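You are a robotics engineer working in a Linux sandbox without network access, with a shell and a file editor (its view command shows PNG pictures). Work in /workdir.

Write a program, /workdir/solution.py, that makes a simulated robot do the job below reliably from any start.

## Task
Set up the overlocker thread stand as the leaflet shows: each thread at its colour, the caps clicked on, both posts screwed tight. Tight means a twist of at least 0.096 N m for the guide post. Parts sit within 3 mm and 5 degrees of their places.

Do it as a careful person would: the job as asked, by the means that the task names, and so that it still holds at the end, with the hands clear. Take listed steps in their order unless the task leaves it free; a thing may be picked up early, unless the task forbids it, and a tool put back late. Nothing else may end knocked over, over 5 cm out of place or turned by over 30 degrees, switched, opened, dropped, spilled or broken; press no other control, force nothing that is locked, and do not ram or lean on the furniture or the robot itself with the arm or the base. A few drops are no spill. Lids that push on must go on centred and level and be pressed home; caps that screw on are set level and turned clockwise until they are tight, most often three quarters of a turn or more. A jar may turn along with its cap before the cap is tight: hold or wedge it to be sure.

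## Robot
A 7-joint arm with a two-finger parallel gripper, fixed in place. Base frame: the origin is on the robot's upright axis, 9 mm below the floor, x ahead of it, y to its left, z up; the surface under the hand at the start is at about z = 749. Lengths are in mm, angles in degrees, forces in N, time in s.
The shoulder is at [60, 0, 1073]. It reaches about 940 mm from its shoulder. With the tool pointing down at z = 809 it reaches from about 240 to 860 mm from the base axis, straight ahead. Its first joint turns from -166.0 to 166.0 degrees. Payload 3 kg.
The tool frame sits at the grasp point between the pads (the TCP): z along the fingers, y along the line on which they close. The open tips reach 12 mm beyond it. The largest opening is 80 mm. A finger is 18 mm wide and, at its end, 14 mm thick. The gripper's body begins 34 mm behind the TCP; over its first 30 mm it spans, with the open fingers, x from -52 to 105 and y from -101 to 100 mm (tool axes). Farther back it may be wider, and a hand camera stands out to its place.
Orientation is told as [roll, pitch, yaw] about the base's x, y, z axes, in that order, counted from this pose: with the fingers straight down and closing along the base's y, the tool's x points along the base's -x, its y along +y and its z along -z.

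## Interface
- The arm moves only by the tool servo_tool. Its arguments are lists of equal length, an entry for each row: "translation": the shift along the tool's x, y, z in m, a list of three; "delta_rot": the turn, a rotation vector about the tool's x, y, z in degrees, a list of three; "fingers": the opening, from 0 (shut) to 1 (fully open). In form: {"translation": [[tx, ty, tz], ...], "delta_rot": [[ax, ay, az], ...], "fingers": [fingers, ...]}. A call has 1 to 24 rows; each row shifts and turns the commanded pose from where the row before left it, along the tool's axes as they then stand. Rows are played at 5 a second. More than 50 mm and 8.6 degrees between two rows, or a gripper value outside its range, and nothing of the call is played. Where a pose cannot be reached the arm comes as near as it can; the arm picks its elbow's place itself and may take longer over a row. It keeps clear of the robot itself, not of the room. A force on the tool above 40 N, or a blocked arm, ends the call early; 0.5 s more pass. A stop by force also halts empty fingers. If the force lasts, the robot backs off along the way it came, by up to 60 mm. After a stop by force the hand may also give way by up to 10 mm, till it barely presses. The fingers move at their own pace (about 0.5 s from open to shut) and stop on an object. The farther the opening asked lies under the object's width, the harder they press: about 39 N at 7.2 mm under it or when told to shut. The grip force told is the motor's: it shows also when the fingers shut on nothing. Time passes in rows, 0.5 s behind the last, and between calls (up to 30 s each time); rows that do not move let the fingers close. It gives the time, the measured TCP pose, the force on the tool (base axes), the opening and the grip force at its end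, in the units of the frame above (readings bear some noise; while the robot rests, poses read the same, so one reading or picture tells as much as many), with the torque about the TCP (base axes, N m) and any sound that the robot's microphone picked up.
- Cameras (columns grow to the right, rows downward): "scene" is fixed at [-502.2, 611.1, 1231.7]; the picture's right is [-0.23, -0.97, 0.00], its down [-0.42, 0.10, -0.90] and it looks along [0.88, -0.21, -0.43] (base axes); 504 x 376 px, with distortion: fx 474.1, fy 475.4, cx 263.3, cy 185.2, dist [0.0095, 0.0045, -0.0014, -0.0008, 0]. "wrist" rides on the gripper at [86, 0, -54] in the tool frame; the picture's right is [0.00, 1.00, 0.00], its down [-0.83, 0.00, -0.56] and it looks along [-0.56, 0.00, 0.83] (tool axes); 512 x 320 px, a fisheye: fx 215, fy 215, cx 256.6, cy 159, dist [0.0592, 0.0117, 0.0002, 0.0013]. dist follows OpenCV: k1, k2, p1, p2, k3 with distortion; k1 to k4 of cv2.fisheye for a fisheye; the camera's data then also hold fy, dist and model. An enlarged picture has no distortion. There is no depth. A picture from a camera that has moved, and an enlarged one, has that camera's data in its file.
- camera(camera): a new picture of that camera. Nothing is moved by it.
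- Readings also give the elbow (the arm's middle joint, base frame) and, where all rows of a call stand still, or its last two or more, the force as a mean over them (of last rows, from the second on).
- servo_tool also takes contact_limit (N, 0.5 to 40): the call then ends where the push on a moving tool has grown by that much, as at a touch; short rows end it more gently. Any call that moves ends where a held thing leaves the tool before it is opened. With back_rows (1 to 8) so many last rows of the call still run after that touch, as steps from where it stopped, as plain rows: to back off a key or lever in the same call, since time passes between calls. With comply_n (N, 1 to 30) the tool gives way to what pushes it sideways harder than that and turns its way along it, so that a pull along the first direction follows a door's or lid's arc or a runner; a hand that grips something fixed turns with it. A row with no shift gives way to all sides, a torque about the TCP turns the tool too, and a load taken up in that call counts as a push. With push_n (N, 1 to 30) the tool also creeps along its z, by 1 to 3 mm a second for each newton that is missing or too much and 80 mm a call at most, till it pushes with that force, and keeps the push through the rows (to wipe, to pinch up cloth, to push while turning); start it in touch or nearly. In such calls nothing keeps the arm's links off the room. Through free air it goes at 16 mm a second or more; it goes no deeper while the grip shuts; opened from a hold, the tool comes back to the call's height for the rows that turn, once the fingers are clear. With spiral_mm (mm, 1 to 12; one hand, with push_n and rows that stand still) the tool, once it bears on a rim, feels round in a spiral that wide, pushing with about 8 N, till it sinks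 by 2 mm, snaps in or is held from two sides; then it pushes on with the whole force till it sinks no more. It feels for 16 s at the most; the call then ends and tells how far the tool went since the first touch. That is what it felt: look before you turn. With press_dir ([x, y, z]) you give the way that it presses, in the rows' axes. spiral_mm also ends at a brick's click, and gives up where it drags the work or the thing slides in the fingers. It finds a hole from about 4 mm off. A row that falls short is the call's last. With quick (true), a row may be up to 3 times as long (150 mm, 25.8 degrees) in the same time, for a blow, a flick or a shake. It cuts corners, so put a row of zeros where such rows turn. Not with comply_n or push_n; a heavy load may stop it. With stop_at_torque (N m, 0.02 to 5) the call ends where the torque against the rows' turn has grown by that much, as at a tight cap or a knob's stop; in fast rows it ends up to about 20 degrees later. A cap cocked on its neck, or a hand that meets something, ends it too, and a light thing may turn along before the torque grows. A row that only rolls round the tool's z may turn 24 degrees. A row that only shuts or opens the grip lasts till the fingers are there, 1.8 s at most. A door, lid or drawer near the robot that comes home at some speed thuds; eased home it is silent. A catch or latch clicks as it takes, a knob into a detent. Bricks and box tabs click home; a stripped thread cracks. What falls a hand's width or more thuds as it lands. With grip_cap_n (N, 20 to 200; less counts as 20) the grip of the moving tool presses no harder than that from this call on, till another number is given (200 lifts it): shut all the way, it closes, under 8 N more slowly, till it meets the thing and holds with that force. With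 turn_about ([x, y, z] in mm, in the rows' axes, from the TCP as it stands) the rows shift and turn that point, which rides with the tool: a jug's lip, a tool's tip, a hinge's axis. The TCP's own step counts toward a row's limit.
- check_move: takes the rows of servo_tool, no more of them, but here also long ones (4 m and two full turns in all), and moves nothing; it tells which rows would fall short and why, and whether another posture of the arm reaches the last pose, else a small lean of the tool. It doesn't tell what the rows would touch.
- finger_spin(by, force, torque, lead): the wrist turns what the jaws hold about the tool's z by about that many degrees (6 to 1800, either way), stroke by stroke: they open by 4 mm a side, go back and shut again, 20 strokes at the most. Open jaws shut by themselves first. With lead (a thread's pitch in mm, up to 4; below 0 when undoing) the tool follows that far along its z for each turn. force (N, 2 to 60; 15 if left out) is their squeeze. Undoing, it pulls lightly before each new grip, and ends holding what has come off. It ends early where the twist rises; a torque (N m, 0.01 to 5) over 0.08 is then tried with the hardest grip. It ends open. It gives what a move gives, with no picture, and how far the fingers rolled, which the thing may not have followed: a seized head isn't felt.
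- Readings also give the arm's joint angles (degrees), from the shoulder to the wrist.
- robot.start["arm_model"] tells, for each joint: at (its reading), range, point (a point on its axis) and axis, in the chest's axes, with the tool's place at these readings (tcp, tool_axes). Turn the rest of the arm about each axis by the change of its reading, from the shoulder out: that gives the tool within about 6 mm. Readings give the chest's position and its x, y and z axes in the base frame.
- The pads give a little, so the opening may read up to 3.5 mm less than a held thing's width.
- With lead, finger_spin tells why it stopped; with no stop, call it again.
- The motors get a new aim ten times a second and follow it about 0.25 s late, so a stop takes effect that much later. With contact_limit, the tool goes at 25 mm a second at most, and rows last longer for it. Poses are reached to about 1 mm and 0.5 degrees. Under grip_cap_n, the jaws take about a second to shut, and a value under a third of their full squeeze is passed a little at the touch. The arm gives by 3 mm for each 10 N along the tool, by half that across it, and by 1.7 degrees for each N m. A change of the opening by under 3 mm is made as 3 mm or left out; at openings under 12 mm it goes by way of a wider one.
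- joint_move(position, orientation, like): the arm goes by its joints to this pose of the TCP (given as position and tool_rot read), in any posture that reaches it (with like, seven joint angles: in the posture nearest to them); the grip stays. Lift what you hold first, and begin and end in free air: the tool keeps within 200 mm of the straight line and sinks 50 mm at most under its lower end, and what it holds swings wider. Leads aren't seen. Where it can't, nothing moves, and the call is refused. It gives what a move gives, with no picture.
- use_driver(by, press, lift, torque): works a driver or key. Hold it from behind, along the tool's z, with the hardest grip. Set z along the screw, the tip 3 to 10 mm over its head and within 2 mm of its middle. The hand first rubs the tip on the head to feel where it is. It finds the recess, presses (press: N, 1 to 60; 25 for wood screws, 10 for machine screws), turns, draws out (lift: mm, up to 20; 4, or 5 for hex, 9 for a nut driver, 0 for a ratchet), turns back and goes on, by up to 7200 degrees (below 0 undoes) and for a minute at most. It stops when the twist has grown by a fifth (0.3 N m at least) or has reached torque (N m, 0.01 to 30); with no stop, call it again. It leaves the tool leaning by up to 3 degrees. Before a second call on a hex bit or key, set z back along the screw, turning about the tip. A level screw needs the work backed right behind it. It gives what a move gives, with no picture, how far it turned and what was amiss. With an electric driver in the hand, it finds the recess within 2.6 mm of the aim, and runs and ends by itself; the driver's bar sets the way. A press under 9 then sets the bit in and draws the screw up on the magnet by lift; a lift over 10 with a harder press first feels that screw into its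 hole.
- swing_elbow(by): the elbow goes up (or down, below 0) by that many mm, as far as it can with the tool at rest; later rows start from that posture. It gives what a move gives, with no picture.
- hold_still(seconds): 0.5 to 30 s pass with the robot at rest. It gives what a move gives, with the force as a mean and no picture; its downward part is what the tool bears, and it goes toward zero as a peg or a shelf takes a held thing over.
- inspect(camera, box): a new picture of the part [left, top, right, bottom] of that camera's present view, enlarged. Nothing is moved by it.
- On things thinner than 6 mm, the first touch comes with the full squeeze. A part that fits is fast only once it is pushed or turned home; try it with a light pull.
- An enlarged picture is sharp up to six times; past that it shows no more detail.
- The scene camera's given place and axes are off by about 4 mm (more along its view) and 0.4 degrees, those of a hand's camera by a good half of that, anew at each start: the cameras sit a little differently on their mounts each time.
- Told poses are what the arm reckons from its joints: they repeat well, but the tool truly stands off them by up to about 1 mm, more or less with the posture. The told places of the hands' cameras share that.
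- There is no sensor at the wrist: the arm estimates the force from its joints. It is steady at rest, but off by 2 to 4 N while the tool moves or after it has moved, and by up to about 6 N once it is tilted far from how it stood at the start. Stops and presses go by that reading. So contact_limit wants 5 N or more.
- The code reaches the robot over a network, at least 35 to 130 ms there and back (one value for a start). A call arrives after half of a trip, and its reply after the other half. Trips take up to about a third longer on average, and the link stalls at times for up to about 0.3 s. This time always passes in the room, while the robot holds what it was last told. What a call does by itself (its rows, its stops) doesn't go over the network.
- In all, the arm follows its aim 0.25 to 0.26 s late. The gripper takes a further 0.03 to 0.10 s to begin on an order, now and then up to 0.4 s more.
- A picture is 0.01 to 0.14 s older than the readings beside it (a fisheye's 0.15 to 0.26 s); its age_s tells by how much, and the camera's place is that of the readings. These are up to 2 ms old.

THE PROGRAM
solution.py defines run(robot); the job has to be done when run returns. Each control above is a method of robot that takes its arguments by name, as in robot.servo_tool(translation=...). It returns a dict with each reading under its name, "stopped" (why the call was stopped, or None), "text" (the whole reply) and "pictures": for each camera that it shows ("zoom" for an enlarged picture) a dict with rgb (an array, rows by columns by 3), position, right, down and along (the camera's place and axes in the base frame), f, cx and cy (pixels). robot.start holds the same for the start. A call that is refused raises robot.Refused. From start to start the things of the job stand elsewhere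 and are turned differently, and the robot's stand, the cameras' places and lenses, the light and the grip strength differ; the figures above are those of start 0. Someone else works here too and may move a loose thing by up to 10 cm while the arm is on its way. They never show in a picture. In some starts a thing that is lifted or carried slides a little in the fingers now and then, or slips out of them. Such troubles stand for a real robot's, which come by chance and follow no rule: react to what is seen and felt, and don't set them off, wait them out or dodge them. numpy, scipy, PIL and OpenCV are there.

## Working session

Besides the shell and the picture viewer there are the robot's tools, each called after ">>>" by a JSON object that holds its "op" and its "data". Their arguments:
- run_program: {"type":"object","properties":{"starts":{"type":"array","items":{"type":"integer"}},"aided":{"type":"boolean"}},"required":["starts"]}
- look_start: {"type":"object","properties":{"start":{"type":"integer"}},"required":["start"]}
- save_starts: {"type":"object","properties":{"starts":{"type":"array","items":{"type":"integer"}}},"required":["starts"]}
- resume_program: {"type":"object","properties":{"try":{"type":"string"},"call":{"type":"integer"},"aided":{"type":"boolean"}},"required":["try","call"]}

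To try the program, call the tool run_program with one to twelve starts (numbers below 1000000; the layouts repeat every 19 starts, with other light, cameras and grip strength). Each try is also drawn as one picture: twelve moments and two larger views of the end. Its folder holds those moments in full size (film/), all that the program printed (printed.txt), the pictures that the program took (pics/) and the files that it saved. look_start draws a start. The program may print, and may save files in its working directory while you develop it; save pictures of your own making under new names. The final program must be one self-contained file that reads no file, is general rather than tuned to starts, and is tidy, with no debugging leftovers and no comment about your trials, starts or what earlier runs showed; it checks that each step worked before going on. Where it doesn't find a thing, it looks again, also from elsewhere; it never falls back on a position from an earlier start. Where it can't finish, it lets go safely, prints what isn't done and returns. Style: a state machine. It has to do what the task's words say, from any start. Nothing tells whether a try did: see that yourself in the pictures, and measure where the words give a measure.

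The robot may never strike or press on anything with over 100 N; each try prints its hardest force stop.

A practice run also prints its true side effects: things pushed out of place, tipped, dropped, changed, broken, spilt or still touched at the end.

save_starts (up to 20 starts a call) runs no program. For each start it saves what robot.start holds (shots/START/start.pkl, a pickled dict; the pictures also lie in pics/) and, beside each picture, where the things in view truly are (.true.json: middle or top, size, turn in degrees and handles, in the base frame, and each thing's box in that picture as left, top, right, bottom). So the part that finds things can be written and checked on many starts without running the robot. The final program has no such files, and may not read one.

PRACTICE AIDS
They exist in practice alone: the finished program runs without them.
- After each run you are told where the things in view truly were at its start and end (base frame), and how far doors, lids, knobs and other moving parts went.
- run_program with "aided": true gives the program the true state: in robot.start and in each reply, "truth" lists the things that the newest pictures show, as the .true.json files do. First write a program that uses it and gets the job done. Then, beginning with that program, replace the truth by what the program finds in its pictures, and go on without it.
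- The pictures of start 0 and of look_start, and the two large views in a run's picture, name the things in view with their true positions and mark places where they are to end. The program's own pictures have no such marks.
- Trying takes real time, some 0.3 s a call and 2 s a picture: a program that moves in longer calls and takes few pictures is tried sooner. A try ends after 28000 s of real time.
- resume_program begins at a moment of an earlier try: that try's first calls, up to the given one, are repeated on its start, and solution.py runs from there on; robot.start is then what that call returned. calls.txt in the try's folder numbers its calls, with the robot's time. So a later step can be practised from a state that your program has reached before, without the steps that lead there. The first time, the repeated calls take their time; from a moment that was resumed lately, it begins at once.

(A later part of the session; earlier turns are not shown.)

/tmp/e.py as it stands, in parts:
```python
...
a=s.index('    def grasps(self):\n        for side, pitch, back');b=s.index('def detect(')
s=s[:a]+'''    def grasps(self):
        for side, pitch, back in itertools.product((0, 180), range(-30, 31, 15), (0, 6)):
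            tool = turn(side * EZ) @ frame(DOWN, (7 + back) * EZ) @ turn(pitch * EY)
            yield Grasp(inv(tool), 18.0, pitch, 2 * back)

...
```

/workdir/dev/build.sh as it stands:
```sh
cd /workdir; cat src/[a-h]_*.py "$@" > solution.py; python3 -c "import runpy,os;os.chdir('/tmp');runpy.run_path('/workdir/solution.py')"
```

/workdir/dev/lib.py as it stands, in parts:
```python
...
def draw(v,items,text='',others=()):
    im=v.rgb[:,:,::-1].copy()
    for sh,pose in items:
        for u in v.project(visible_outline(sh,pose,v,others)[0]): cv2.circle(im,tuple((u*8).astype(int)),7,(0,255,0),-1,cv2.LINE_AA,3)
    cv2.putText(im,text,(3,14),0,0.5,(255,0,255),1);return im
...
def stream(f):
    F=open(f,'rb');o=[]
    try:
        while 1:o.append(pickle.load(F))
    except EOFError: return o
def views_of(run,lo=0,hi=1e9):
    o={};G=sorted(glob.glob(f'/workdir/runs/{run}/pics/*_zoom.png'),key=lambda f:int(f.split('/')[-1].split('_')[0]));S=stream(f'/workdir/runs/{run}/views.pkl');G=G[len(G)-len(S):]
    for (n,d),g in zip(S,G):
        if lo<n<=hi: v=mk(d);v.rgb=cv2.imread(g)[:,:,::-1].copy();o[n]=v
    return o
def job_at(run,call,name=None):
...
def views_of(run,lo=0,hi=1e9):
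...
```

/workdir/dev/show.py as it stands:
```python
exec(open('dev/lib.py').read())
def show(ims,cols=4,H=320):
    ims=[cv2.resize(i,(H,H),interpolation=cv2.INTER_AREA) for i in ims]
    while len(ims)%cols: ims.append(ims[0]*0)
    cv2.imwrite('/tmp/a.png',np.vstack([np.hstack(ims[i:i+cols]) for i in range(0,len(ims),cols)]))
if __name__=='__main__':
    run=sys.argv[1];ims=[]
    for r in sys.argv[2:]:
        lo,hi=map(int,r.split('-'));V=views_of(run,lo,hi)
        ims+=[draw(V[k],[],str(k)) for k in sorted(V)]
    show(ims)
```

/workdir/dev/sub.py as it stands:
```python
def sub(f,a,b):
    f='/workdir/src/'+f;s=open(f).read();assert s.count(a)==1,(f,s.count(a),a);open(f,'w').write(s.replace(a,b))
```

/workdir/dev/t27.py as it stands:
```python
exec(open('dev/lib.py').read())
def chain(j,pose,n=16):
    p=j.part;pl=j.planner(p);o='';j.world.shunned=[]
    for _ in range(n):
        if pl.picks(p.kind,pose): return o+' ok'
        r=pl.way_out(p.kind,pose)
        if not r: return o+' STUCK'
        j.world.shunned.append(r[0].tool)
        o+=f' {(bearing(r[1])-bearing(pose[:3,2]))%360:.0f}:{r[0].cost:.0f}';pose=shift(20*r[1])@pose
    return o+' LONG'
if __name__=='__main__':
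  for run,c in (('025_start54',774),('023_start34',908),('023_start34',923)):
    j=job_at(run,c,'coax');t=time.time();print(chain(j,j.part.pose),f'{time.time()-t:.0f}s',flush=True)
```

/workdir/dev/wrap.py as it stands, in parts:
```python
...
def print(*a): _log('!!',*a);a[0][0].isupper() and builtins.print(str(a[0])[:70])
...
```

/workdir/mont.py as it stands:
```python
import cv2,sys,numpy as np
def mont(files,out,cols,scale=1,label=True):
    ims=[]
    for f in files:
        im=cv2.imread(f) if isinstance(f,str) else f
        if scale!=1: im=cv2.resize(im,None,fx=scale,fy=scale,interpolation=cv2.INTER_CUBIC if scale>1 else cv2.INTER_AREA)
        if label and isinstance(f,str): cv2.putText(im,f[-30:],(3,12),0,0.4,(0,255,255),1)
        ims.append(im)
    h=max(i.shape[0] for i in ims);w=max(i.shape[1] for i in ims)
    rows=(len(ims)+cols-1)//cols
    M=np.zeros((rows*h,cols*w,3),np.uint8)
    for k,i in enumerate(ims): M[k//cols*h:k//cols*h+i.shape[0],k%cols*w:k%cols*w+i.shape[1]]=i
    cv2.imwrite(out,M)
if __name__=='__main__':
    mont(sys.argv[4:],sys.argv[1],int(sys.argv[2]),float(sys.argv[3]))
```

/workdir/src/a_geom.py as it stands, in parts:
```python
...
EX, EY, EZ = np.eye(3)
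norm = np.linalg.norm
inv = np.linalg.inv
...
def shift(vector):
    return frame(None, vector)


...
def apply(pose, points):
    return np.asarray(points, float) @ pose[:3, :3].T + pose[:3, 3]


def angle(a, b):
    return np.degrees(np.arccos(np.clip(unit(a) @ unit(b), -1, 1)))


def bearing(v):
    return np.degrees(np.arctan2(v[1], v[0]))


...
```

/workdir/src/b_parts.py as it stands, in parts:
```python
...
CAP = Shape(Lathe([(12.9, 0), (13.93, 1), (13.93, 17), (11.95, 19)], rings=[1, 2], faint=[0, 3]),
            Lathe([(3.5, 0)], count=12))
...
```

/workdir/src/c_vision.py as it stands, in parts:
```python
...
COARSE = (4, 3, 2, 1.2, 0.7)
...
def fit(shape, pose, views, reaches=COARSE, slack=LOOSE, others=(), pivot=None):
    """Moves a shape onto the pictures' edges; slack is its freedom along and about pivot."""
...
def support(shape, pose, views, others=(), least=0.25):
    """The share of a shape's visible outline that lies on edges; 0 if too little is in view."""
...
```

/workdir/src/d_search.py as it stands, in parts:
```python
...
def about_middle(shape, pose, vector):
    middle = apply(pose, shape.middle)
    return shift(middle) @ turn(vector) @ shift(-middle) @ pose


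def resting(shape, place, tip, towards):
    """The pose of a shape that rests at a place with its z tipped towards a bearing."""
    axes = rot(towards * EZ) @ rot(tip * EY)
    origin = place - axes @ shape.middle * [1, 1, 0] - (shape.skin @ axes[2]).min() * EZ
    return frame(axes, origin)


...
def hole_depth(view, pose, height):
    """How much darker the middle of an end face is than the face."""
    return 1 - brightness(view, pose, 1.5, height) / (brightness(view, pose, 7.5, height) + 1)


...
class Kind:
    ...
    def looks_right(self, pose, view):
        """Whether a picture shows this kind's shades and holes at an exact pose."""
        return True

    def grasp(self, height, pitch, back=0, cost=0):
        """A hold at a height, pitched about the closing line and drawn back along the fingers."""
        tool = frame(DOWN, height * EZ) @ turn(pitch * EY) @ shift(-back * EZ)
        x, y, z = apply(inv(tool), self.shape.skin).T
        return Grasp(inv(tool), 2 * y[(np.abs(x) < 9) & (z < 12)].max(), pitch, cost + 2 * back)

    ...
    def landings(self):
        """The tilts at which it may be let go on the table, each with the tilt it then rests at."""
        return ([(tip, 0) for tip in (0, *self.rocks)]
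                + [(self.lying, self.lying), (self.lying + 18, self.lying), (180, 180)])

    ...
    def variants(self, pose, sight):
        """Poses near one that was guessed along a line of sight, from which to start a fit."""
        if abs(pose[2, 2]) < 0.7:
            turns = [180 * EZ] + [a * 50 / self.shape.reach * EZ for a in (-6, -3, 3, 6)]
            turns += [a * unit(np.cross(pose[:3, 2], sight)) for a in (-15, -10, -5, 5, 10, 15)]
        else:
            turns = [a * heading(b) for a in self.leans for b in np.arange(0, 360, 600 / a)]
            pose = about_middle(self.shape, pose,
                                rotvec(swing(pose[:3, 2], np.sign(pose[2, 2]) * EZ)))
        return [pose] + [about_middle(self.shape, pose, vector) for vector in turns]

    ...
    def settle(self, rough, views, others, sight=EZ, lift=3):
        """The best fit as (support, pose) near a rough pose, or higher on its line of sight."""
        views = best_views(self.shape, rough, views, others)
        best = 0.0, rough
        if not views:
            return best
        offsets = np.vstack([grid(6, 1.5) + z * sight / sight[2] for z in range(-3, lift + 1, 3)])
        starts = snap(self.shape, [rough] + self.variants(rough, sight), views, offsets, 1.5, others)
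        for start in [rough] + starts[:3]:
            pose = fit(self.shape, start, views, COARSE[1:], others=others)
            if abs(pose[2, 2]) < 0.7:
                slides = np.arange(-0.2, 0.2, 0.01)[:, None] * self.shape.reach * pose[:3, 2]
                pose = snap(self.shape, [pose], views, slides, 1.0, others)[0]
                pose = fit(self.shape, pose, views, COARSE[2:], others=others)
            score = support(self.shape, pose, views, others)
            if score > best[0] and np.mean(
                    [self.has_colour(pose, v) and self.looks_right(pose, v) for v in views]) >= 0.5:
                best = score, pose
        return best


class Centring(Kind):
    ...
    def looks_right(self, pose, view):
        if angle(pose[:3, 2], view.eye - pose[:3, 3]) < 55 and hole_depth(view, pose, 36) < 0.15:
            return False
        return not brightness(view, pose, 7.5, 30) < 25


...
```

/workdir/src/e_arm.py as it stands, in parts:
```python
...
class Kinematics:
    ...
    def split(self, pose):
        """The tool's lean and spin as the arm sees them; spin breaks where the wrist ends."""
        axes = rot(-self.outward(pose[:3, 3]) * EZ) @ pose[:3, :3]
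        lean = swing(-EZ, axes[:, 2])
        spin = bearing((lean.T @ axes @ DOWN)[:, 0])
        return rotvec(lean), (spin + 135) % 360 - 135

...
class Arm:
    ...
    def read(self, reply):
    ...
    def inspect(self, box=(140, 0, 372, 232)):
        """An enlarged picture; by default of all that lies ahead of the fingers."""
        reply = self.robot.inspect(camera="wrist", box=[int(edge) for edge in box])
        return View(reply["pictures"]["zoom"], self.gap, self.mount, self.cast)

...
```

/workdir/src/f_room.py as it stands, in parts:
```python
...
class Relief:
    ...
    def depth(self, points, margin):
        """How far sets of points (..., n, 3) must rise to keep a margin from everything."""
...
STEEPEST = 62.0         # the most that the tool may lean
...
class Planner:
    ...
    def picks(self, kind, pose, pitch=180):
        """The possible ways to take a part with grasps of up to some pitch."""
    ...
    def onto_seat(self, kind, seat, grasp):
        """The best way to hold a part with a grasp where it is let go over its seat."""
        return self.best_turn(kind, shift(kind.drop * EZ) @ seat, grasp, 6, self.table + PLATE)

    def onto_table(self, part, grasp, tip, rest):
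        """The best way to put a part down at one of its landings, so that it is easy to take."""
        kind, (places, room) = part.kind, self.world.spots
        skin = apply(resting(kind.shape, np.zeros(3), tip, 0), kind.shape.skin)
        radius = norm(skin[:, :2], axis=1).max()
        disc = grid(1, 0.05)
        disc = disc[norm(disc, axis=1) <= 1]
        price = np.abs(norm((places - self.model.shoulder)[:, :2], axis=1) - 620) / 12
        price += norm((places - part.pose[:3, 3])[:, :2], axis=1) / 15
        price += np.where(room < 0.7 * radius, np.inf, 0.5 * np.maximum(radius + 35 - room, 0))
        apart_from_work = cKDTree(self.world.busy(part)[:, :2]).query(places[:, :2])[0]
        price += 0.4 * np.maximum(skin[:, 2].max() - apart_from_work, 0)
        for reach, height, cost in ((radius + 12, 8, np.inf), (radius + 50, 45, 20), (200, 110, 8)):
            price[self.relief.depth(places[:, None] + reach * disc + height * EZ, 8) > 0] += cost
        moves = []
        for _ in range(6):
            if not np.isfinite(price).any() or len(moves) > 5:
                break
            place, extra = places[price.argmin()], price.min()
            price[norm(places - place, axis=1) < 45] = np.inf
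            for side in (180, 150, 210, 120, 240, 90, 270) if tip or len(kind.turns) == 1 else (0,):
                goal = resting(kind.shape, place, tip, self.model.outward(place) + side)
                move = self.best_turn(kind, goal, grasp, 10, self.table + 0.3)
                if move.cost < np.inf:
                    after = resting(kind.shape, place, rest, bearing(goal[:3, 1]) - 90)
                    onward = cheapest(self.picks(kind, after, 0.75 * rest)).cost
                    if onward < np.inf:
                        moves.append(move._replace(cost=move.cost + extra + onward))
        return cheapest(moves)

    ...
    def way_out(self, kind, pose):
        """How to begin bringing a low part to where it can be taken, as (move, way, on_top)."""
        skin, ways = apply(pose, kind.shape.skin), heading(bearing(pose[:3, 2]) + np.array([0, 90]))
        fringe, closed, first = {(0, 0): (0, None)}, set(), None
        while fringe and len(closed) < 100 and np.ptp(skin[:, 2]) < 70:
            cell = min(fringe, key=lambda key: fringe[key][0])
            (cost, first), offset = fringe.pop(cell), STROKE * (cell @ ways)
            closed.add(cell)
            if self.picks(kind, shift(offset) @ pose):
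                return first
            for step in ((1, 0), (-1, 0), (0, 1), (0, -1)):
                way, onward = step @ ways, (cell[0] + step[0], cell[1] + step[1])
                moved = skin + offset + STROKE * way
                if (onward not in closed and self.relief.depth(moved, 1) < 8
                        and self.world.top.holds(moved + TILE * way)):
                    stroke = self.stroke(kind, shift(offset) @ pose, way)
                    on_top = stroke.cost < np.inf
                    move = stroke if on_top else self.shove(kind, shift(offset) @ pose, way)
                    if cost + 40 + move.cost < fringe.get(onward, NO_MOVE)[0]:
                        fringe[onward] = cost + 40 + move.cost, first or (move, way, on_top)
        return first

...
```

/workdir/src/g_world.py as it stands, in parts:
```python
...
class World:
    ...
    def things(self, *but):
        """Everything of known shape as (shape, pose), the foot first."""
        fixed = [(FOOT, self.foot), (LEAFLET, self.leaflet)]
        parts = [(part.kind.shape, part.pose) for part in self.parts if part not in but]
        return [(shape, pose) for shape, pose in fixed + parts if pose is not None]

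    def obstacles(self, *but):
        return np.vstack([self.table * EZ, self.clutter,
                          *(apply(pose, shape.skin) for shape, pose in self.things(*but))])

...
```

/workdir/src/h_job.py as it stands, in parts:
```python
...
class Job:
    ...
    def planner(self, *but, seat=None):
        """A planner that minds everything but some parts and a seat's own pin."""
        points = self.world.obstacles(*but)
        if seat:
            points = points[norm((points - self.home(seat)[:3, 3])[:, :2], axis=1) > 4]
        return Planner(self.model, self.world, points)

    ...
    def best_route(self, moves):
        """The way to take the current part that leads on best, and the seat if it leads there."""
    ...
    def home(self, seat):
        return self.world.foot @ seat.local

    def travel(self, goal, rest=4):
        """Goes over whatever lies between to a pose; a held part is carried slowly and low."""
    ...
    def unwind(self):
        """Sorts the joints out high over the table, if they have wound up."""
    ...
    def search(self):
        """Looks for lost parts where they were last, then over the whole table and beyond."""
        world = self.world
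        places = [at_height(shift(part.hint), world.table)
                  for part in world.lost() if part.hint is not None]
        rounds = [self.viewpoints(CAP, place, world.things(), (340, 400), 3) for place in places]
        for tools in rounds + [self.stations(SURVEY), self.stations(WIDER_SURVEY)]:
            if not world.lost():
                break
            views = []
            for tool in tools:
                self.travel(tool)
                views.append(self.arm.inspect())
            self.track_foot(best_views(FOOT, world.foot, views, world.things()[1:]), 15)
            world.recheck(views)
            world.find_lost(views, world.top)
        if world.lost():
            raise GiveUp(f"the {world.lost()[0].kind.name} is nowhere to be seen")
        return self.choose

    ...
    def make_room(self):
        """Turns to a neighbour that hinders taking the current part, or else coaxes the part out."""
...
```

View /tmp/a.png

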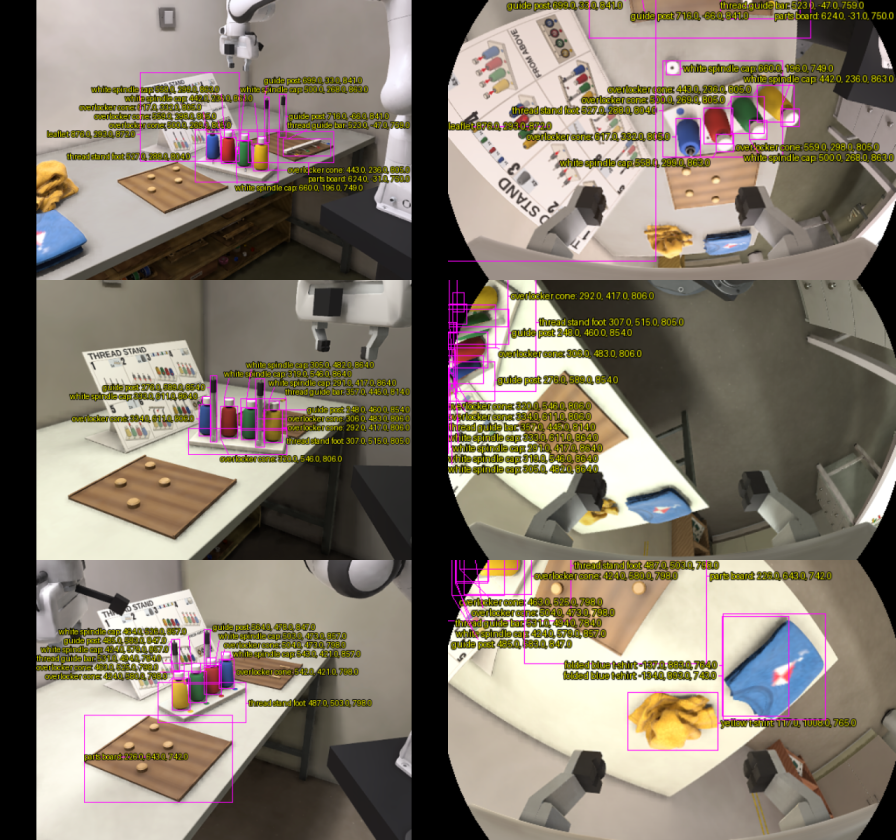

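```bash
cd /workdir && sed -n 385,470p runs/030_start124/trace.txt | grep -v "^CHOOSE\|^RECOVER\|elbow\|probe\|nudge\|tip\|^LOOK\|^PICK" | cut -c1-130 | head -44; cat > dev/t40.py <<'E'
exec(open('dev/lib.py').read())
j=job_at('030_start124',1475,'pick');p=j.part;pl=j.planner(p)
for m in pl.picks(p.kind,p.pose):
    print(m.grasp.pitch,round(m.cost),m.grasp.held[:3,3],[(l,round(min(999,pl.onto_table(p,m.grasp,*l).cost))) for l in p.kind.landings() if abs(abs(m.grasp.pitch)-l[0])<STEEPEST])
E
python3 dev/t40.py
```

```text
   foot s0.83 [ 0.7  0.5 -0.2] 0.04
   detect cap True ['0.68 [456.8 496.8 759.7] t96.2']
   grasp [456.8 497.1 760.4] t93.7 cost 28 pitch -60 w 27.8 (array([32.3, -9.5,  0. ]), np.float64(-106.34802255900468))
!! pick: the fingers met something on their way down
   grasp [459.5 498.4 760.2] t94.0 cost 58 pitch -60 w 27.8 (array([32.9, -8.7,  0. ]), np.float64(-104.7685580707774))
!! pick: the fingers met something on their way down
   grasp [461.2 499.3 760.5] t94.2 cost 92 pitch -60 w 27.8 (array([33.4, -7.7,  0. ]), np.float64(-102.96367800375583))
   gap 27.0 [13.   0.  13.7]
CARRY c837 t1495 r1526 cap 11 
   held s0.39 moved 2.0 [11.3  0.1 14.7] [-51.4  -0.5 -25.2] 27.0
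INSERT c844 t1505 r1539 cap 11 
   held s0.62 moved 2.2 [13.3 -0.  13.8] [-49.7  -0.7 -28.6] 27.0
   held s0.43 moved 0.4 [13.6 -0.2 13.9] [-49.6  -0.7 -28.7] 27.0
   held s0.65 moved 1.0 [12.7 -0.  14.3] [-49.9  -0.6 -28.2] 27.0
   held s0.37 moved 0.5 [13.2  0.1 14.1] [-49.6  -0.7 -28.6] 27.0
   held s0.36 moved 0.5 [13.5 -0.  13.7] [-49.6  -0.6 -28.7] 27.0
   held s0.60 moved 0.9 [12.9 -0.  14.3] [-49.8  -0.5 -28.4] 27.0
   held s0.40 moved 0.9 [13.4 -0.1 13.6] [-49.6  -0.5 -28.7] 27.0
   held s0.63 moved 0.3 [13.6  0.  13.4] [-49.6  -0.5 -28.7] 27.0
!! insert: the cap does not find its pin
SET_DOWN c886 t1556 r1616 cap 11 
   held s0.50 moved 0.5 [13.6 -0.3 13.9] [-49.6  -0.3 -28.7] 27.0
   held s0.50 moved 0.3 [13.4 -0.1 13.7] [-49.6  -0.3 -28.7] 27.0
   LOSE cap [650.5 194.7 749.6] t43.0 [12.4 34.2 42.7 28.4]
   detect cap True ['0.83 [657.7 193.3 758.3] t179.1']
   grasp [657.6 193.  758.5] t179.5 cost 0 pitch 180 w 27.8 (array([-0.5, -0.1,  0. ]), np.float64(100.77700578961799))
   gap 26.7 [ 0.7  0.2 -4.1]
SET_DOWN c922 t1620 r1696 cap  
   held s0.87 moved 0.3 [ 0.8 -0.1 -4.2] [-0.5  0.1 57.3] 26.7
   held s0.95 moved 0.3 [ 1.  -0.2 -4. ] [-0.5  0.1 57.3] 26.7
   grasp [660.1 196.3 758.7] t179.3 cost 0 pitch 180 w 27.8 (array([0.2, 0.7, 0. ]), np.float64(-27.190890894636254))
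   gap 27.2 [ 0.1 -0.3 -4.5]
SET_DOWN c949 t1671 r1754 cap  
   held s0.93 moved 0.5 [ 0.3 -0.1 -4.1] [-0.8  0.2 57.3] 27.2
   held s0.90 moved 0.1 [ 0.4 -0.1 -4.1] [-0.7  0.4 57.3] 27.2
-165 17 [1.04 0.   2.14] [((108.0, 90.0), 999), ((180, 180), 67)]
-150 26 [2.   0.   2.54] [((90.0, 90.0), 999), ((108.0, 90.0), 999), ((180, 180), 75)]
-135 41 [2.83 0.   3.17] [((90.0, 90.0), 999), ((108.0, 90.0), 999), ((180, 180), 90)]
-135 49 [2.83 0.   7.17] [((90.0, 90.0), 999), ((108.0, 90.0), 999), ((180, 180), 98)]
165 17 [-1.04  0.    2.14] [((108.0, 90.0), 999), ((180, 180), 67)]
180 0 [-0.  0. -4.] [((180, 180), 50)]
180 12 [-0.  0.  2.] [((180, 180), 62)]
```

```bash
cd /workdir && cat > dev/t41.py <<'E'
__name__='x';exec(open('dev/show.py').read())
run='030_start124';S=stream(f'runs/{run}/states.pkl');ims=[]
for (n,d),(n2,d2) in zip(S,S[1:]):
    if n=='look' and 780<d['call']<837:
        j=job_at(run,d2['call'],n2);p=j.part;V=list(views_of(run,d['call'],d2['call']).values())[::2];o=j.world.things(p)
        for q in (p.pose,fit(CAP,about_middle(CAP,p.pose,180*EZ),V,COARSE[2:],others=o)):
            print(d['call'],round(support(CAP,q,V,o),2),[(round(angle(q[:3,2],v.eye-q[:3,3])),p.kind.looks_right(q,v),round(float(hole_depth(v,q,19)),2),round(float(hole_depth(v,q,0)),2)) for v in V])
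        ims+=[draw(v,[(CAP,p.pose)]) for v in V]
ims+=[draw(v,[]) for v in list(views_of(run,837,848).values())[::2]]
show(ims[:8],4,300)
E
python3 dev/t41.py
```

```text
789 0.73 [(119, False, 0.02, 0.02), (79, True, -0.03, 0.01)]
789 0.93 [(57, True, 0.0, 0.01), (97, True, 0.02, -0.12)]
805 0.74 [(120, False, 0.01, 0.01), (80, True, -0.01, 0.01)]
805 0.92 [(57, True, 0.01, 0.01), (97, True, 0.01, -0.11)]
822 0.73 [(121, False, 0.01, 0.01), (81, True, -0.0, 0.0)]
822 0.92 [(57, True, -0.0, 0.0), (96, True, 0.01, -0.11)]
```

View /tmp/a.png

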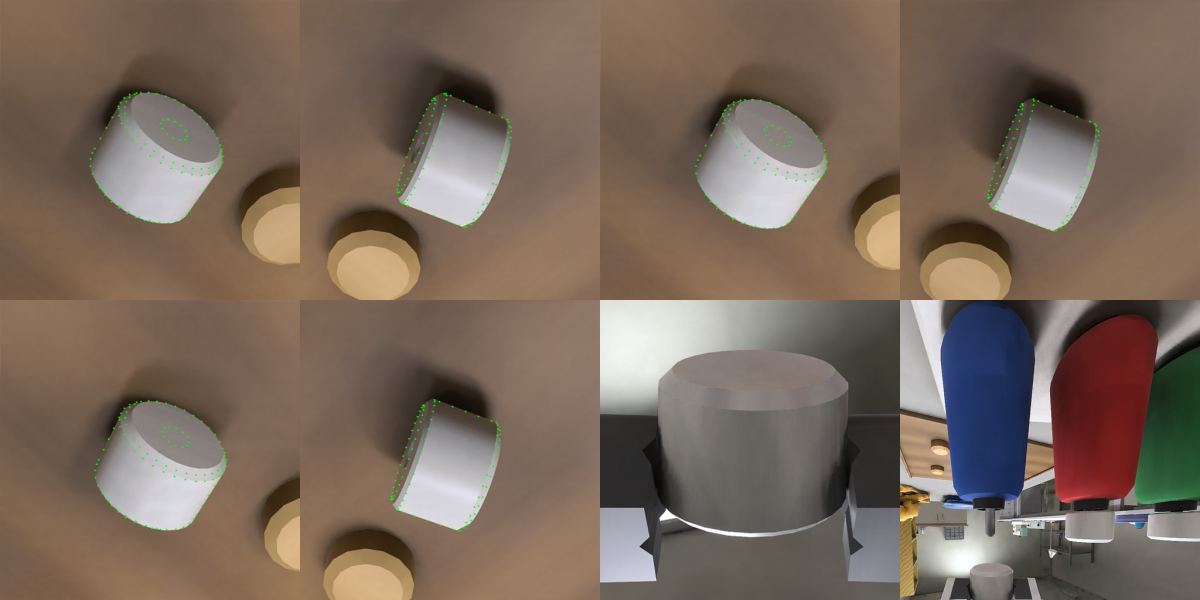

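```bash
cd /workdir && python3 - <<'E'
exec(open('dev/sub.py').read())
sub('d_search.py','''        for start in [rough] + starts[:3]:
''','''        reverse = about_middle(self.shape, starts[0], 180 * starts[0][:3, 0])
        for start in [rough] + starts[:3] + [reverse] * bool(abs(reverse[2, 2]) < 0.7):
''')
sub('d_search.py','turns = [180 * EZ] + [a * 50','turns = [a * 50')
sub('d_search.py','''        return ([(tip, 0) for tip in (0, *self.rocks)]
                + [(self.lying, self.lying), (self.lying + 18, self.lying), (180, 180)])''','''        return ([(tip, 0) for tip in (0, *self.rocks)]
                + [(self.lying + more, self.lying) for more in (0, 18, 26)] + [(180, 180)])''')
E
python3 dev/t40.py; sed -n 528,548p runs/030_start127/trace.txt | cut -c1-170; sed -n 327,336p runs/030_start127/trace.txt | cut -c1-170;  sed -n 343,352p runs/030_start132/trace.txt | cut -c1-170
```

```text
-165 17 [1.04 0.   2.14] [((108.0, 90.0), 999), ((116.0, 90.0), 999), ((180, 180), 67)]
-150 26 [2.   0.   2.54] [((90.0, 90.0), 999), ((108.0, 90.0), 999), ((116.0, 90.0), 999), ((180, 180), 75)]
-135 41 [2.83 0.   3.17] [((90.0, 90.0), 999), ((108.0, 90.0), 999), ((116.0, 90.0), 91), ((180, 180), 90)]
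-135 49 [2.83 0.   7.17] [((90.0, 90.0), 999), ((108.0, 90.0), 999), ((116.0, 90.0), 99), ((180, 180), 98)]
165 17 [-1.04  0.    2.14] [((108.0, 90.0), 999), ((116.0, 90.0), 999), ((180, 180), 67)]
180 0 [-0.  0. -4.] [((180, 180), 50)]
180 12 [-0.  0.  2.] [((180, 180), 62)]
   gap 17.5 [ 0.1 -0.6  7.1]
CARRY c1005 t2031 r2382 guide bar 14 
!! carry: test drop at 17/24
RECOVER c1008 t2038 r2389 guide bar 14 
   LOSE guide bar [306.7 482.2 960.7] t0.1 [91.9 91.9 91.9 91.2]
CHOOSE c1011 t2042 r2391 guide bar 14 
SEARCH c1011 t2042 r2391 guide bar 14 ['guide bar']
   foot s0.79 [-0.5 -0.1  0.3] 0.03
   detect guide bar True []
   foot s0.82 [-0.1 -0.6  0.1] 0.02
   detect guide bar True []
   elbow [ 67.1 -26.6  30.3] [ 80.7 -24.1  17.8] 1.2s 0.5
!! search: the arm fell short
RECOVER c1077 t2180 r2555 guide bar 14 
CHOOSE c1080 t2183 r2557 guide bar 14 
   UNWIND [135.7 -33.  -60.  122.4 -28.9  77.1 -31.8] [ 272.7  431.5 1140. ]
   unwound [ 62.4 -14.2   1.4 124.    0.2  70.3  -0.1]
SEARCH c1083 t2191 r2561 guide bar 14 ['guide bar']
   foot s0.81 [ 0.1  0.7 -0.1] -0.04
   detect guide bar True []
   foot s0.80 [-0.2 -0.7  0.4] -0.03
   detect cap True ['0.76 [-183.6  119.3  760.1] t92.9']
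CHOOSE c644 t1092 r1205 cap 11 
   UNWIND [-12.3  82.1 120.9 114.9 -60.  111.1 -67.4] [ 272.6  429.  1141. ]
   unwound [ 60.4 -14.3   3.1 124.    0.7  70.2  -0.6]
LOOK c647 t1116 r1217 cap 11 
!! look: the arm fell short
RECOVER c649 t1124 r1221 cap 11 
CHOOSE c652 t1127 r1223 cap 11 
LOOK c652 t1127 r1224 cap 11 
!! look: the arm fell short
INSERT c681 t1172 r1213 cap 11 
   held s0.96 moved 0.4 [11.2  0.4 16.6] [-40.4  -0.  -40.6] 27.0
   probe False left [ 0.1 -0.2 -1. ] F [-1.8  0.4  1.8]
   probe False left [-0.1 -0.   3.1] F [-0.9  0.3  6.7]
VERIFY c688 t1184 r1230 cap 11 
!! verify: the arm fell short
RECOVER c689 t1186 r1232 cap 11 
CHOOSE c692 t1189 r1234 cap 11 
   UNWIND [ -27.5   21.8   32.7  111.2 -163.2  -32.9  112. ] [564.4 107.5 959.4]
   unwound [ 21.4 -14.1   0.9 124.6   0.4  69.5  -0.4]
```

```bash
cd /workdir && python3 - <<'E'
exec(open('dev/sub.py').read())
sub('h_job.py','''            for tool in tools:
                self.travel(tool)
                views.append(self.arm.inspect())
''','''            for tool in tools:
                self.unwind()
                with contextlib.suppress(Blocked):
                    self.travel(tool)
                    views.append(self.arm.inspect())
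''')
E
echo "030_start124 1467 look 12" > dev/resume.txt; sh dev/build.sh dev/wrap.py dev/resume.py; grep -n "^LOOK c9[01]" runs/030_start124/trace.txt
```

```text
448:LOOK c906 t1586 r1660 cap 11 
```

```bash
cd /workdir && sed -n 448,456p runs/030_start124/trace.txt | cut -c1-80; echo "030_start124 906 look 12" > dev/resume.txt
```

```text
LOOK c906 t1586 r1660 cap 11 
   elbow [ 48.4  28.9 -29.4] [ 38.5  26.7 -19.4] 1.2s 0.6
PICK c915 t1600 r1673 cap 11 
   grasp [657.6 193.  758.5] t179.5 cost 0 pitch 180 w 27.8 (array([-0.5, -0.1, 
   probe False left [-0.2  0.7 -0.1] F [-1.7  1.2 -0.8]
   gap 26.7 [ 0.7  0.2 -4.1]
SET_DOWN c922 t1620 r1696 cap  
   held s0.87 moved 0.3 [ 0.8 -0.1 -4.2] [-0.5  0.1 57.3] 26.7
   held s0.95 moved 0.3 [ 1.  -0.2 -4. ] [-0.5  0.1 57.3] 26.7
```

>>> {"op": "resume_program", "data": {"try": "030_start124", "call": 906}}

```text
start 124: the program ran to its end; ended at 1755 s after 91 calls; force stops 0; side effects: none; picture: runs/031_start124/film.png
truly, at the start (base frame, mm): thread stand foot middle [527.0, 288.0, 804.0], turned 28.0 degrees; grey centring cone middle [721.0, 104.0, 763.0], turned -67.0 degrees; overlocker cone middle [574.0, 568.0, 793.0], turned -79.0 degrees; grey centring cone middle [607.0, -72.0, 763.0], turned 74.0 degrees; overlocker cone middle [540.0, 720.0, 763.0], turned 22.0 degrees; grey centring cone middle [698.0, -109.0, 763.0], turned -7.0 degrees; overlocker cone middle [594.0, 470.0, 793.0], turned -79.0 degrees; grey centring cone middle [665.0, 90.0, 763.0], turned 22.0 degrees; overlocker cone middle [480.0, 724.0, 763.0], turned -173.0 degrees; thread guide bar middle [523.0, -47.0, 759.0], turned -81.0 degrees; white spindle cap middle [367.0, 586.0, 755.0], turned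 110.0 degrees; white spindle cap middle [395.0, 526.0, 755.0], turned -100.0 degrees; white spindle cap middle [435.0, 486.0, 755.0], turned -87.0 degrees; white spindle cap middle [499.0, 458.0, 755.0], turned -137.0 degrees; guide post middle [699.0, 33.0, 841.0], turned -81.0 degrees; guide post middle [716.0, -66.0, 841.0], turned -81.0 degrees
truly, at the end (base frame, mm): thread stand foot middle [527.0, 288.0, 804.0], turned 28.0 degrees; overlocker cone middle [443.0, 236.0, 805.0], turned 9.0 degrees; overlocker cone middle [500.0, 269.0, 805.0], turned -8.0 degrees; overlocker cone middle [559.0, 299.0, 805.0], turned 119.0 degrees; overlocker cone middle [617.0, 332.0, 805.0], turned -146.0 degrees; thread guide bar middle [523.0, -47.0, 759.0], turned -81.0 degrees; white spindle cap middle [616.0, 331.0, 863.0], turned -70.0 degrees; white spindle cap middle [442.0, 236.0, 863.0], turned -82.0 degrees; white spindle cap middle [500.0, 268.0, 863.0], turned 48.0 degrees; white spindle cap middle [558.0, 299.0, 863.0], turned 53.0 degrees; guide post middle [699.0, 33.0, 841.0], turned -81.0 degrees; guide post middle [716.0, -66.0, 841.0], turned -81.0 degrees; leaflet middle [876.0, 293.0, 872.0], turned -66.0 degrees; parts board middle [510.0, 539.0, 748.0], turned -78.0 degrees
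Not done: guide post, guide post, guide bar
```

```bash
cd /workdir && cat > dev/t42.py <<'E'
# Monte Carlo: logic chains for fallen parts along the carry routes
__name__='x';exec(open('dev/t27.py').read())
RUNS=[r.split('/')[1] for r in sorted(glob.glob('runs/02[69]_*/'))+sorted(glob.glob('runs/030_*/'))]
r=np.random.default_rng(int(sys.argv[1]));t0=time.time();res=collections.Counter()
def play(j):
    p,seat,o=j.part,j.seat,''
    for _ in range(12):
        pl=j.planner(j.part);q=j.part;moves=pl.picks(q.kind,q.pose)
        if not moves:
            if j.make_room()==j.coax:
                w=pl.way_out(q.kind,q.pose)
                if not w: return o+' STUCK'
                j.world.shunned.append(w[0].tool);q.pose=shift(21*w[1])@q.pose;o+=' c'
            else: o+=' room'
            continue
        try: m,s=j.best_route(moves)
        except Setback: return o+' NOWHERE'
        if s: return o+' ok'
        for l in q.kind.landings():
            g=pl.onto_table(q,m.grasp,*l)
            if g.cost<np.inf: break
        o+=f' p{m.grasp.pitch}>{l[0]:.0f}'
        q.pose=resting(q.kind.shape,apply(g.goal,q.kind.shape.middle)*[1,1,0]+j.world.table*EZ,l[1],bearing(g.goal[:3,2]));j.part,j.seat=p,seat
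    return o+' LONG'
while time.time()-t0<float(sys.argv[2]):
    run=RUNS[r.integers(len(RUNS))];S=[d for nm,d in stream(f'runs/{run}/states.pkl') if nm=='carry' and d['seat']<14];d=S[r.integers(len(S))]
    j=job_at(run,d['call'],'carry');j.grasp=None;w=j.world;p=j.part;k=p.kind;pl=j.planner(p)
    for _ in range(200):
        u=r.random();place=u*d['tool'][:3,3]+(1-u)*j.home(j.seat)[:3,3]+r.normal(0,45,3);place[2]=w.table
        tip=r.choice([180,k.lying,k.lying,k.lying]) if k.shape.reach<30 else k.lying;a=r.uniform(0,360)
        p.pose=resting(k.shape,place,tip,a)
        if pl.relief.depth(apply(p.pose,k.shape.skin),1)<2: break
    try: c=play(j)
    except GiveUp: c='GIVEUP'
    res[k.name.split()[-1],c.split()[-1]]+=1
    if not c.endswith('ok'): print(run,d['call'],k.name,list(map(float,place.round())),tip,round(a),'foot',apply(inv(w.foot),place).round()[:2],'r',round(norm(place[:2])),c,flush=True)
print(sorted(res.items()))
E
(timeout 575 python3 dev/t42.py 1 450 > /tmp/o0 2>&1 &  timeout 575 python3 dev/t42.py 2 450 > /tmp/o2 2>&1; wait); cat /tmp/o0 /tmp/o2
```

```text
[(('cap', 'ok'), 36), (('cone', 'ok'), 43), (('post', 'ok'), 15), (('thread', 'ok'), 35)]
```

```bash
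cd /workdir && sed -i 's/len(closed) < 100/len(closed) < 80/' src/f_room.py && (timeout 575 python3 dev/t42.py 3 420 > /tmp/o0 2>&1 &  timeout 575 python3 dev/t42.py 4 420 > /tmp/o2 2>&1; wait); cat /tmp/o0 /tmp/o2; sh dev/build.sh; awk 'length>100{print FILENAME":"FNR": "length": "$0}' src/*.py | cut -c1-170; python3 -m pyflakes solution.py 2>&1 | head; python3 - <<'E'
import ast,re,collections
s=open('/workdir/solution.py').read();t=ast.parse(s)
names=set()
for n in ast.walk(t):
    if isinstance(n,(ast.FunctionDef,ast.ClassDef)): names.add(n.name)
    elif isinstance(n,ast.Name) and isinstance(n.ctx,ast.Store): names.add(n.id)
    elif isinstance(n,ast.Attribute) and isinstance(n.ctx,ast.Store): names.add(n.attr)
used=collections.Counter(n.id for n in ast.walk(t) if isinstance(n,ast.Name) and isinstance(n.ctx,ast.Load))+collections.Counter(n.attr for n in ast.walk(t) if isinstance(n,ast.Attribute) and isinstance(n.ctx,ast.Load))
print([n for n in names if not used[n]])
for f in ast.walk(t):
    if isinstance(f,ast.FunctionDef):
        L={n.id for n in ast.walk(f) if isinstance(n,ast.Name) and isinstance(n.ctx,ast.Load)}
        S={n.id for n in ast.walk(f) if isinstance(n,ast.Name) and isinstance(n.ctx,ast.Store)}|{a.arg for a in f.args.args}
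        if S-L-{'self','_'}: print(f.name,S-L-{'self','_'})
E
```

```text
029_start117 303 red thread [367.0, 682.0, 747.0] 94.4 165 foot [214. 306.] r 774  p-90>94 p-90>94 p-90>94 p-90>94 p-90>94 p-90>94 p-90>94 p-90>94 p-90>94 p-90>94 p-90>94 p-90>94 LONG
[(('cap', 'ok'), 23), (('cone', 'ok'), 31), (('post', 'ok'), 16), (('thread', 'LONG'), 1), (('thread', 'ok'), 24)]
[(('cap', 'ok'), 31), (('cone', 'ok'), 30), (('post', 'ok'), 18), (('thread', 'ok'), 24)]
src/a_geom.py:153: 103:             yield self.at + z * EZ + r * heading(np.linspace(0, 360, int(1.6 * r) + 3, endpoint=False))
src/c_vision.py:108: 101:             self.cache[blur] = [np.int16(gain * cv2.Scharr(smooth, -1, dx, 1 - dx)) for dx in (1, 0)]
src/c_vision.py:112: 101:         """Colour ratios less the camera's cast or, till that is known, that of all pale surfaces."""
src/c_vision.py:293: 101:     a, b = (np.clip(128 + 250 * (grey - cv2.GaussianBlur(grey, (0, 0), 12)), 0, 255).astype(np.uint8)
src/d_search.py:17: 101:         view.cache["edges", spread] = np.int8((maps - 0.6 * maps.mean(0)) * view.open_mask() / GRAIN)
src/d_search.py:165: 126:             yield self.grasp(height, pitch, 6 if abs(pitch) == 90 else 8, 10 * abs(height - self.grips[1]) / self.shape.reach)
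src/d_search.py:212: 101:         starts = snap(self.shape, [rough] + self.variants(rough, sight), views, offsets, 1.5, others)
src/d_search.py:337: 103:         score, pose = kind.settle(rough, views, others + certain, view.eye - marks[k], 3 + 21 * fallen)
src/e_arm.py:70: 101:             columns = np.concatenate([np.cross(axes, tools[:, None, :3, 3] - points) / 300, axes], 2)
src/e_arm.py:173: 103:             self.read(self.robot.joint_move(position=pose[:3, 3].tolist(), orientation=turned.tolist(),
src/f_room.py:58: 101:     among = cv2.fillConvexPoly(np.zeros_like(bare), cv2.convexHull(np.int32(corners + side // 2)), 1)
src/f_room.py:147: 108:         cost = np.where((lean < STEEPEST) & (roll < 30), 0.25 * lean + lean ** 2 / 150 + 0.4 * roll, np.inf)
src/f_room.py:222: 101:         """The best way to roll or drag a part along under the shut fingertips, from tool to goal."""
src/f_room.py:225: 106:         for lead, share in itertools.product((1, 0) if rolls else (0,), (1, 0.5, 1.5) if lying else (1,)):
src/f_room.py:232: 106:                 # A rolling part's touch wanders over the fingertips, from middle + half to middle - half.
src/f_room.py:242: 102:                 return Move(costs.min(), ends[2 * costs.argmin()], None, ends[2 * costs.argmin() + 1])
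src/g_world.py:53: 101:                             key=lambda part: (part.kind.shape is not THREAD, -part.kind.shape.reach))
src/g_world.py:118: 101:         """How far a seat's part stands above its place, or None if the views don't show it there."""
src/h_job.py:140: 104:         tools = np.array([self.arm.viewpoint(middle, far, spin, 24, tip) for far, spin, tip in choices])
src/h_job.py:142: 101:         costs = planner.costs(tools, WIDE, self.world.table + 110) + norm(eyes - middle, axis=1) / 12
src/h_job.py:168: 105:         score, pose = fit_stand(self.world.foot, views, spread, others, slack=(3, 3, 0.3, 0.01, 0.01, 1))
src/h_job.py:185: 101:                 pose = fit(shape, start, [view], coarse + FINEST, (4, 1, 4, 3, 8, 2), pivot=arm.pose)
src/h_job.py:226: 104:         self.grasp = move.grasp._replace(held=inv(arm.pose) @ tool @ move.grasp.held, width=arm.gap + 1)
src/h_job.py:273: 102:         plate = [view.sample(view.rgb, apply(pose, grid(50, 10, 2 * EX))) for view, pose in sightings]
src/h_job.py:377: 103:         """Takes the part with a grasp that suits its seat, or else with one that helps to right it."""
src/h_job.py:388: 101:         """Turns to a neighbour that hinders taking the current part, or else coaxes the part out."""
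src/h_job.py:451: 103:             move = self.planner(part, seat=self.seat).onto_seat(kind, self.home(self.seat), self.grasp)
src/h_job.py:490: 112:         if kind.fastening == "screw" and angle(arm.pose[:3, 2], -EZ) < 1.5 and norm(self.grasp.held[:2, 3]) < 3:
src/h_job.py:537: 105:             move = self.planner(part, seat=seat).onto_seat(part.kind, part.pose, part.kind.grasp(164, 0))
python3.13: No module named pyflakes
['press', '_']
edges {'eye'}
looks_right {'view', 'pose'}
guesses {'fallen'}
```

```bash
cd /workdir && cat > dev/t43.py <<'E'
exec(open('dev/lib.py').read())
j=job_at('029_start117',303,'carry');j.grasp=None;p=j.part;k=p.kind;w=j.world;p.pose=resting(k.shape,np.array([367,682,w.table]),94.4,165)
for _ in range(3):
    pl=j.planner(p);moves=pl.picks(k,p.pose);print(p.pose[:3,3],round(bearing(p.pose[:3,2])))
    for m in moves:
        if abs(m.grasp.pitch)<70: print('  ',m.grasp.pitch,round(m.cost),j.planner(p,seat=j.seat).onto_seat(k,j.home(j.seat),m.grasp).cost,pl.onto_table(p,m.grasp,0,0).cost)
    m,s=j.best_route(moves);g=pl.onto_table(p,m.grasp,94.4,94.4);print(m.grasp.pitch,g.cost)
    p.pose=resting(k.shape,apply(g.goal,k.shape.middle)*[1,1,0]+w.table*EZ,94.4,bearing(g.goal[:3,2]))
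E
python3 dev/t43.py
```

```text
[412.75 669.74 774.79] 165
   -60 24 inf inf
   -60 32 inf inf
   -60 40 inf inf
-90 104.13990602990835
[-27.28 673.2  774.79] 3
   -60 66 inf inf
   -60 59 inf inf
-90 81.11083297152499
[-27.28 673.2  774.79] 3
   -60 66 inf inf
   -60 59 inf inf
-90 81.11083297152499
```

```bash
cd /workdir && python3 - <<'E'
exec(open('dev/sub.py').read())
sub('f_room.py','''        for _ in range(6):
            if not np.isfinite(price).any() or len(moves) > 5:
                break
''','''        for tried in range(30):
            if not np.isfinite(price).any() or len(moves) > (5 if tried < 6 else 0):
                break
''')
E
time python3 dev/t43.py; python3 - <<'E'
import os;os.chdir('/workdir');exec(open('dev/lib.py').read())
j=job_at('029_start117',303,'carry');w=j.world;im=np.zeros((600,700,3),np.uint8)
P=lambda p:(int((p[0]+300)/2),int((1100-p[1])/2))
for p,r in zip(*w.spots): cv2.circle(im,P(p),2,(0,min(255,int(r*4)),0),-1)
for p in w.obstacles()[::5]: cv2.circle(im,P(p),0,(255,255,255),-1)
cv2.circle(im,P((60,0)),8,(0,0,255),-1);cv2.imwrite('/tmp/a.png',im)
E
```

```text
[412.75 669.74 774.79] 165
   -60 24 inf inf
   -60 32 inf inf
   -60 40 inf inf
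-90 104.13990602990835
[-27.28 673.2  774.79] 3
   -60 66 inf inf
   -60 59 inf inf
-90 81.11083297152499
[-27.28 673.2  774.79] 3
   -60 66 inf inf
   -60 59 inf inf
-90 81.11083297152499
real	0m17.669s
user	0m17.134s
sys	0m0.688s
```

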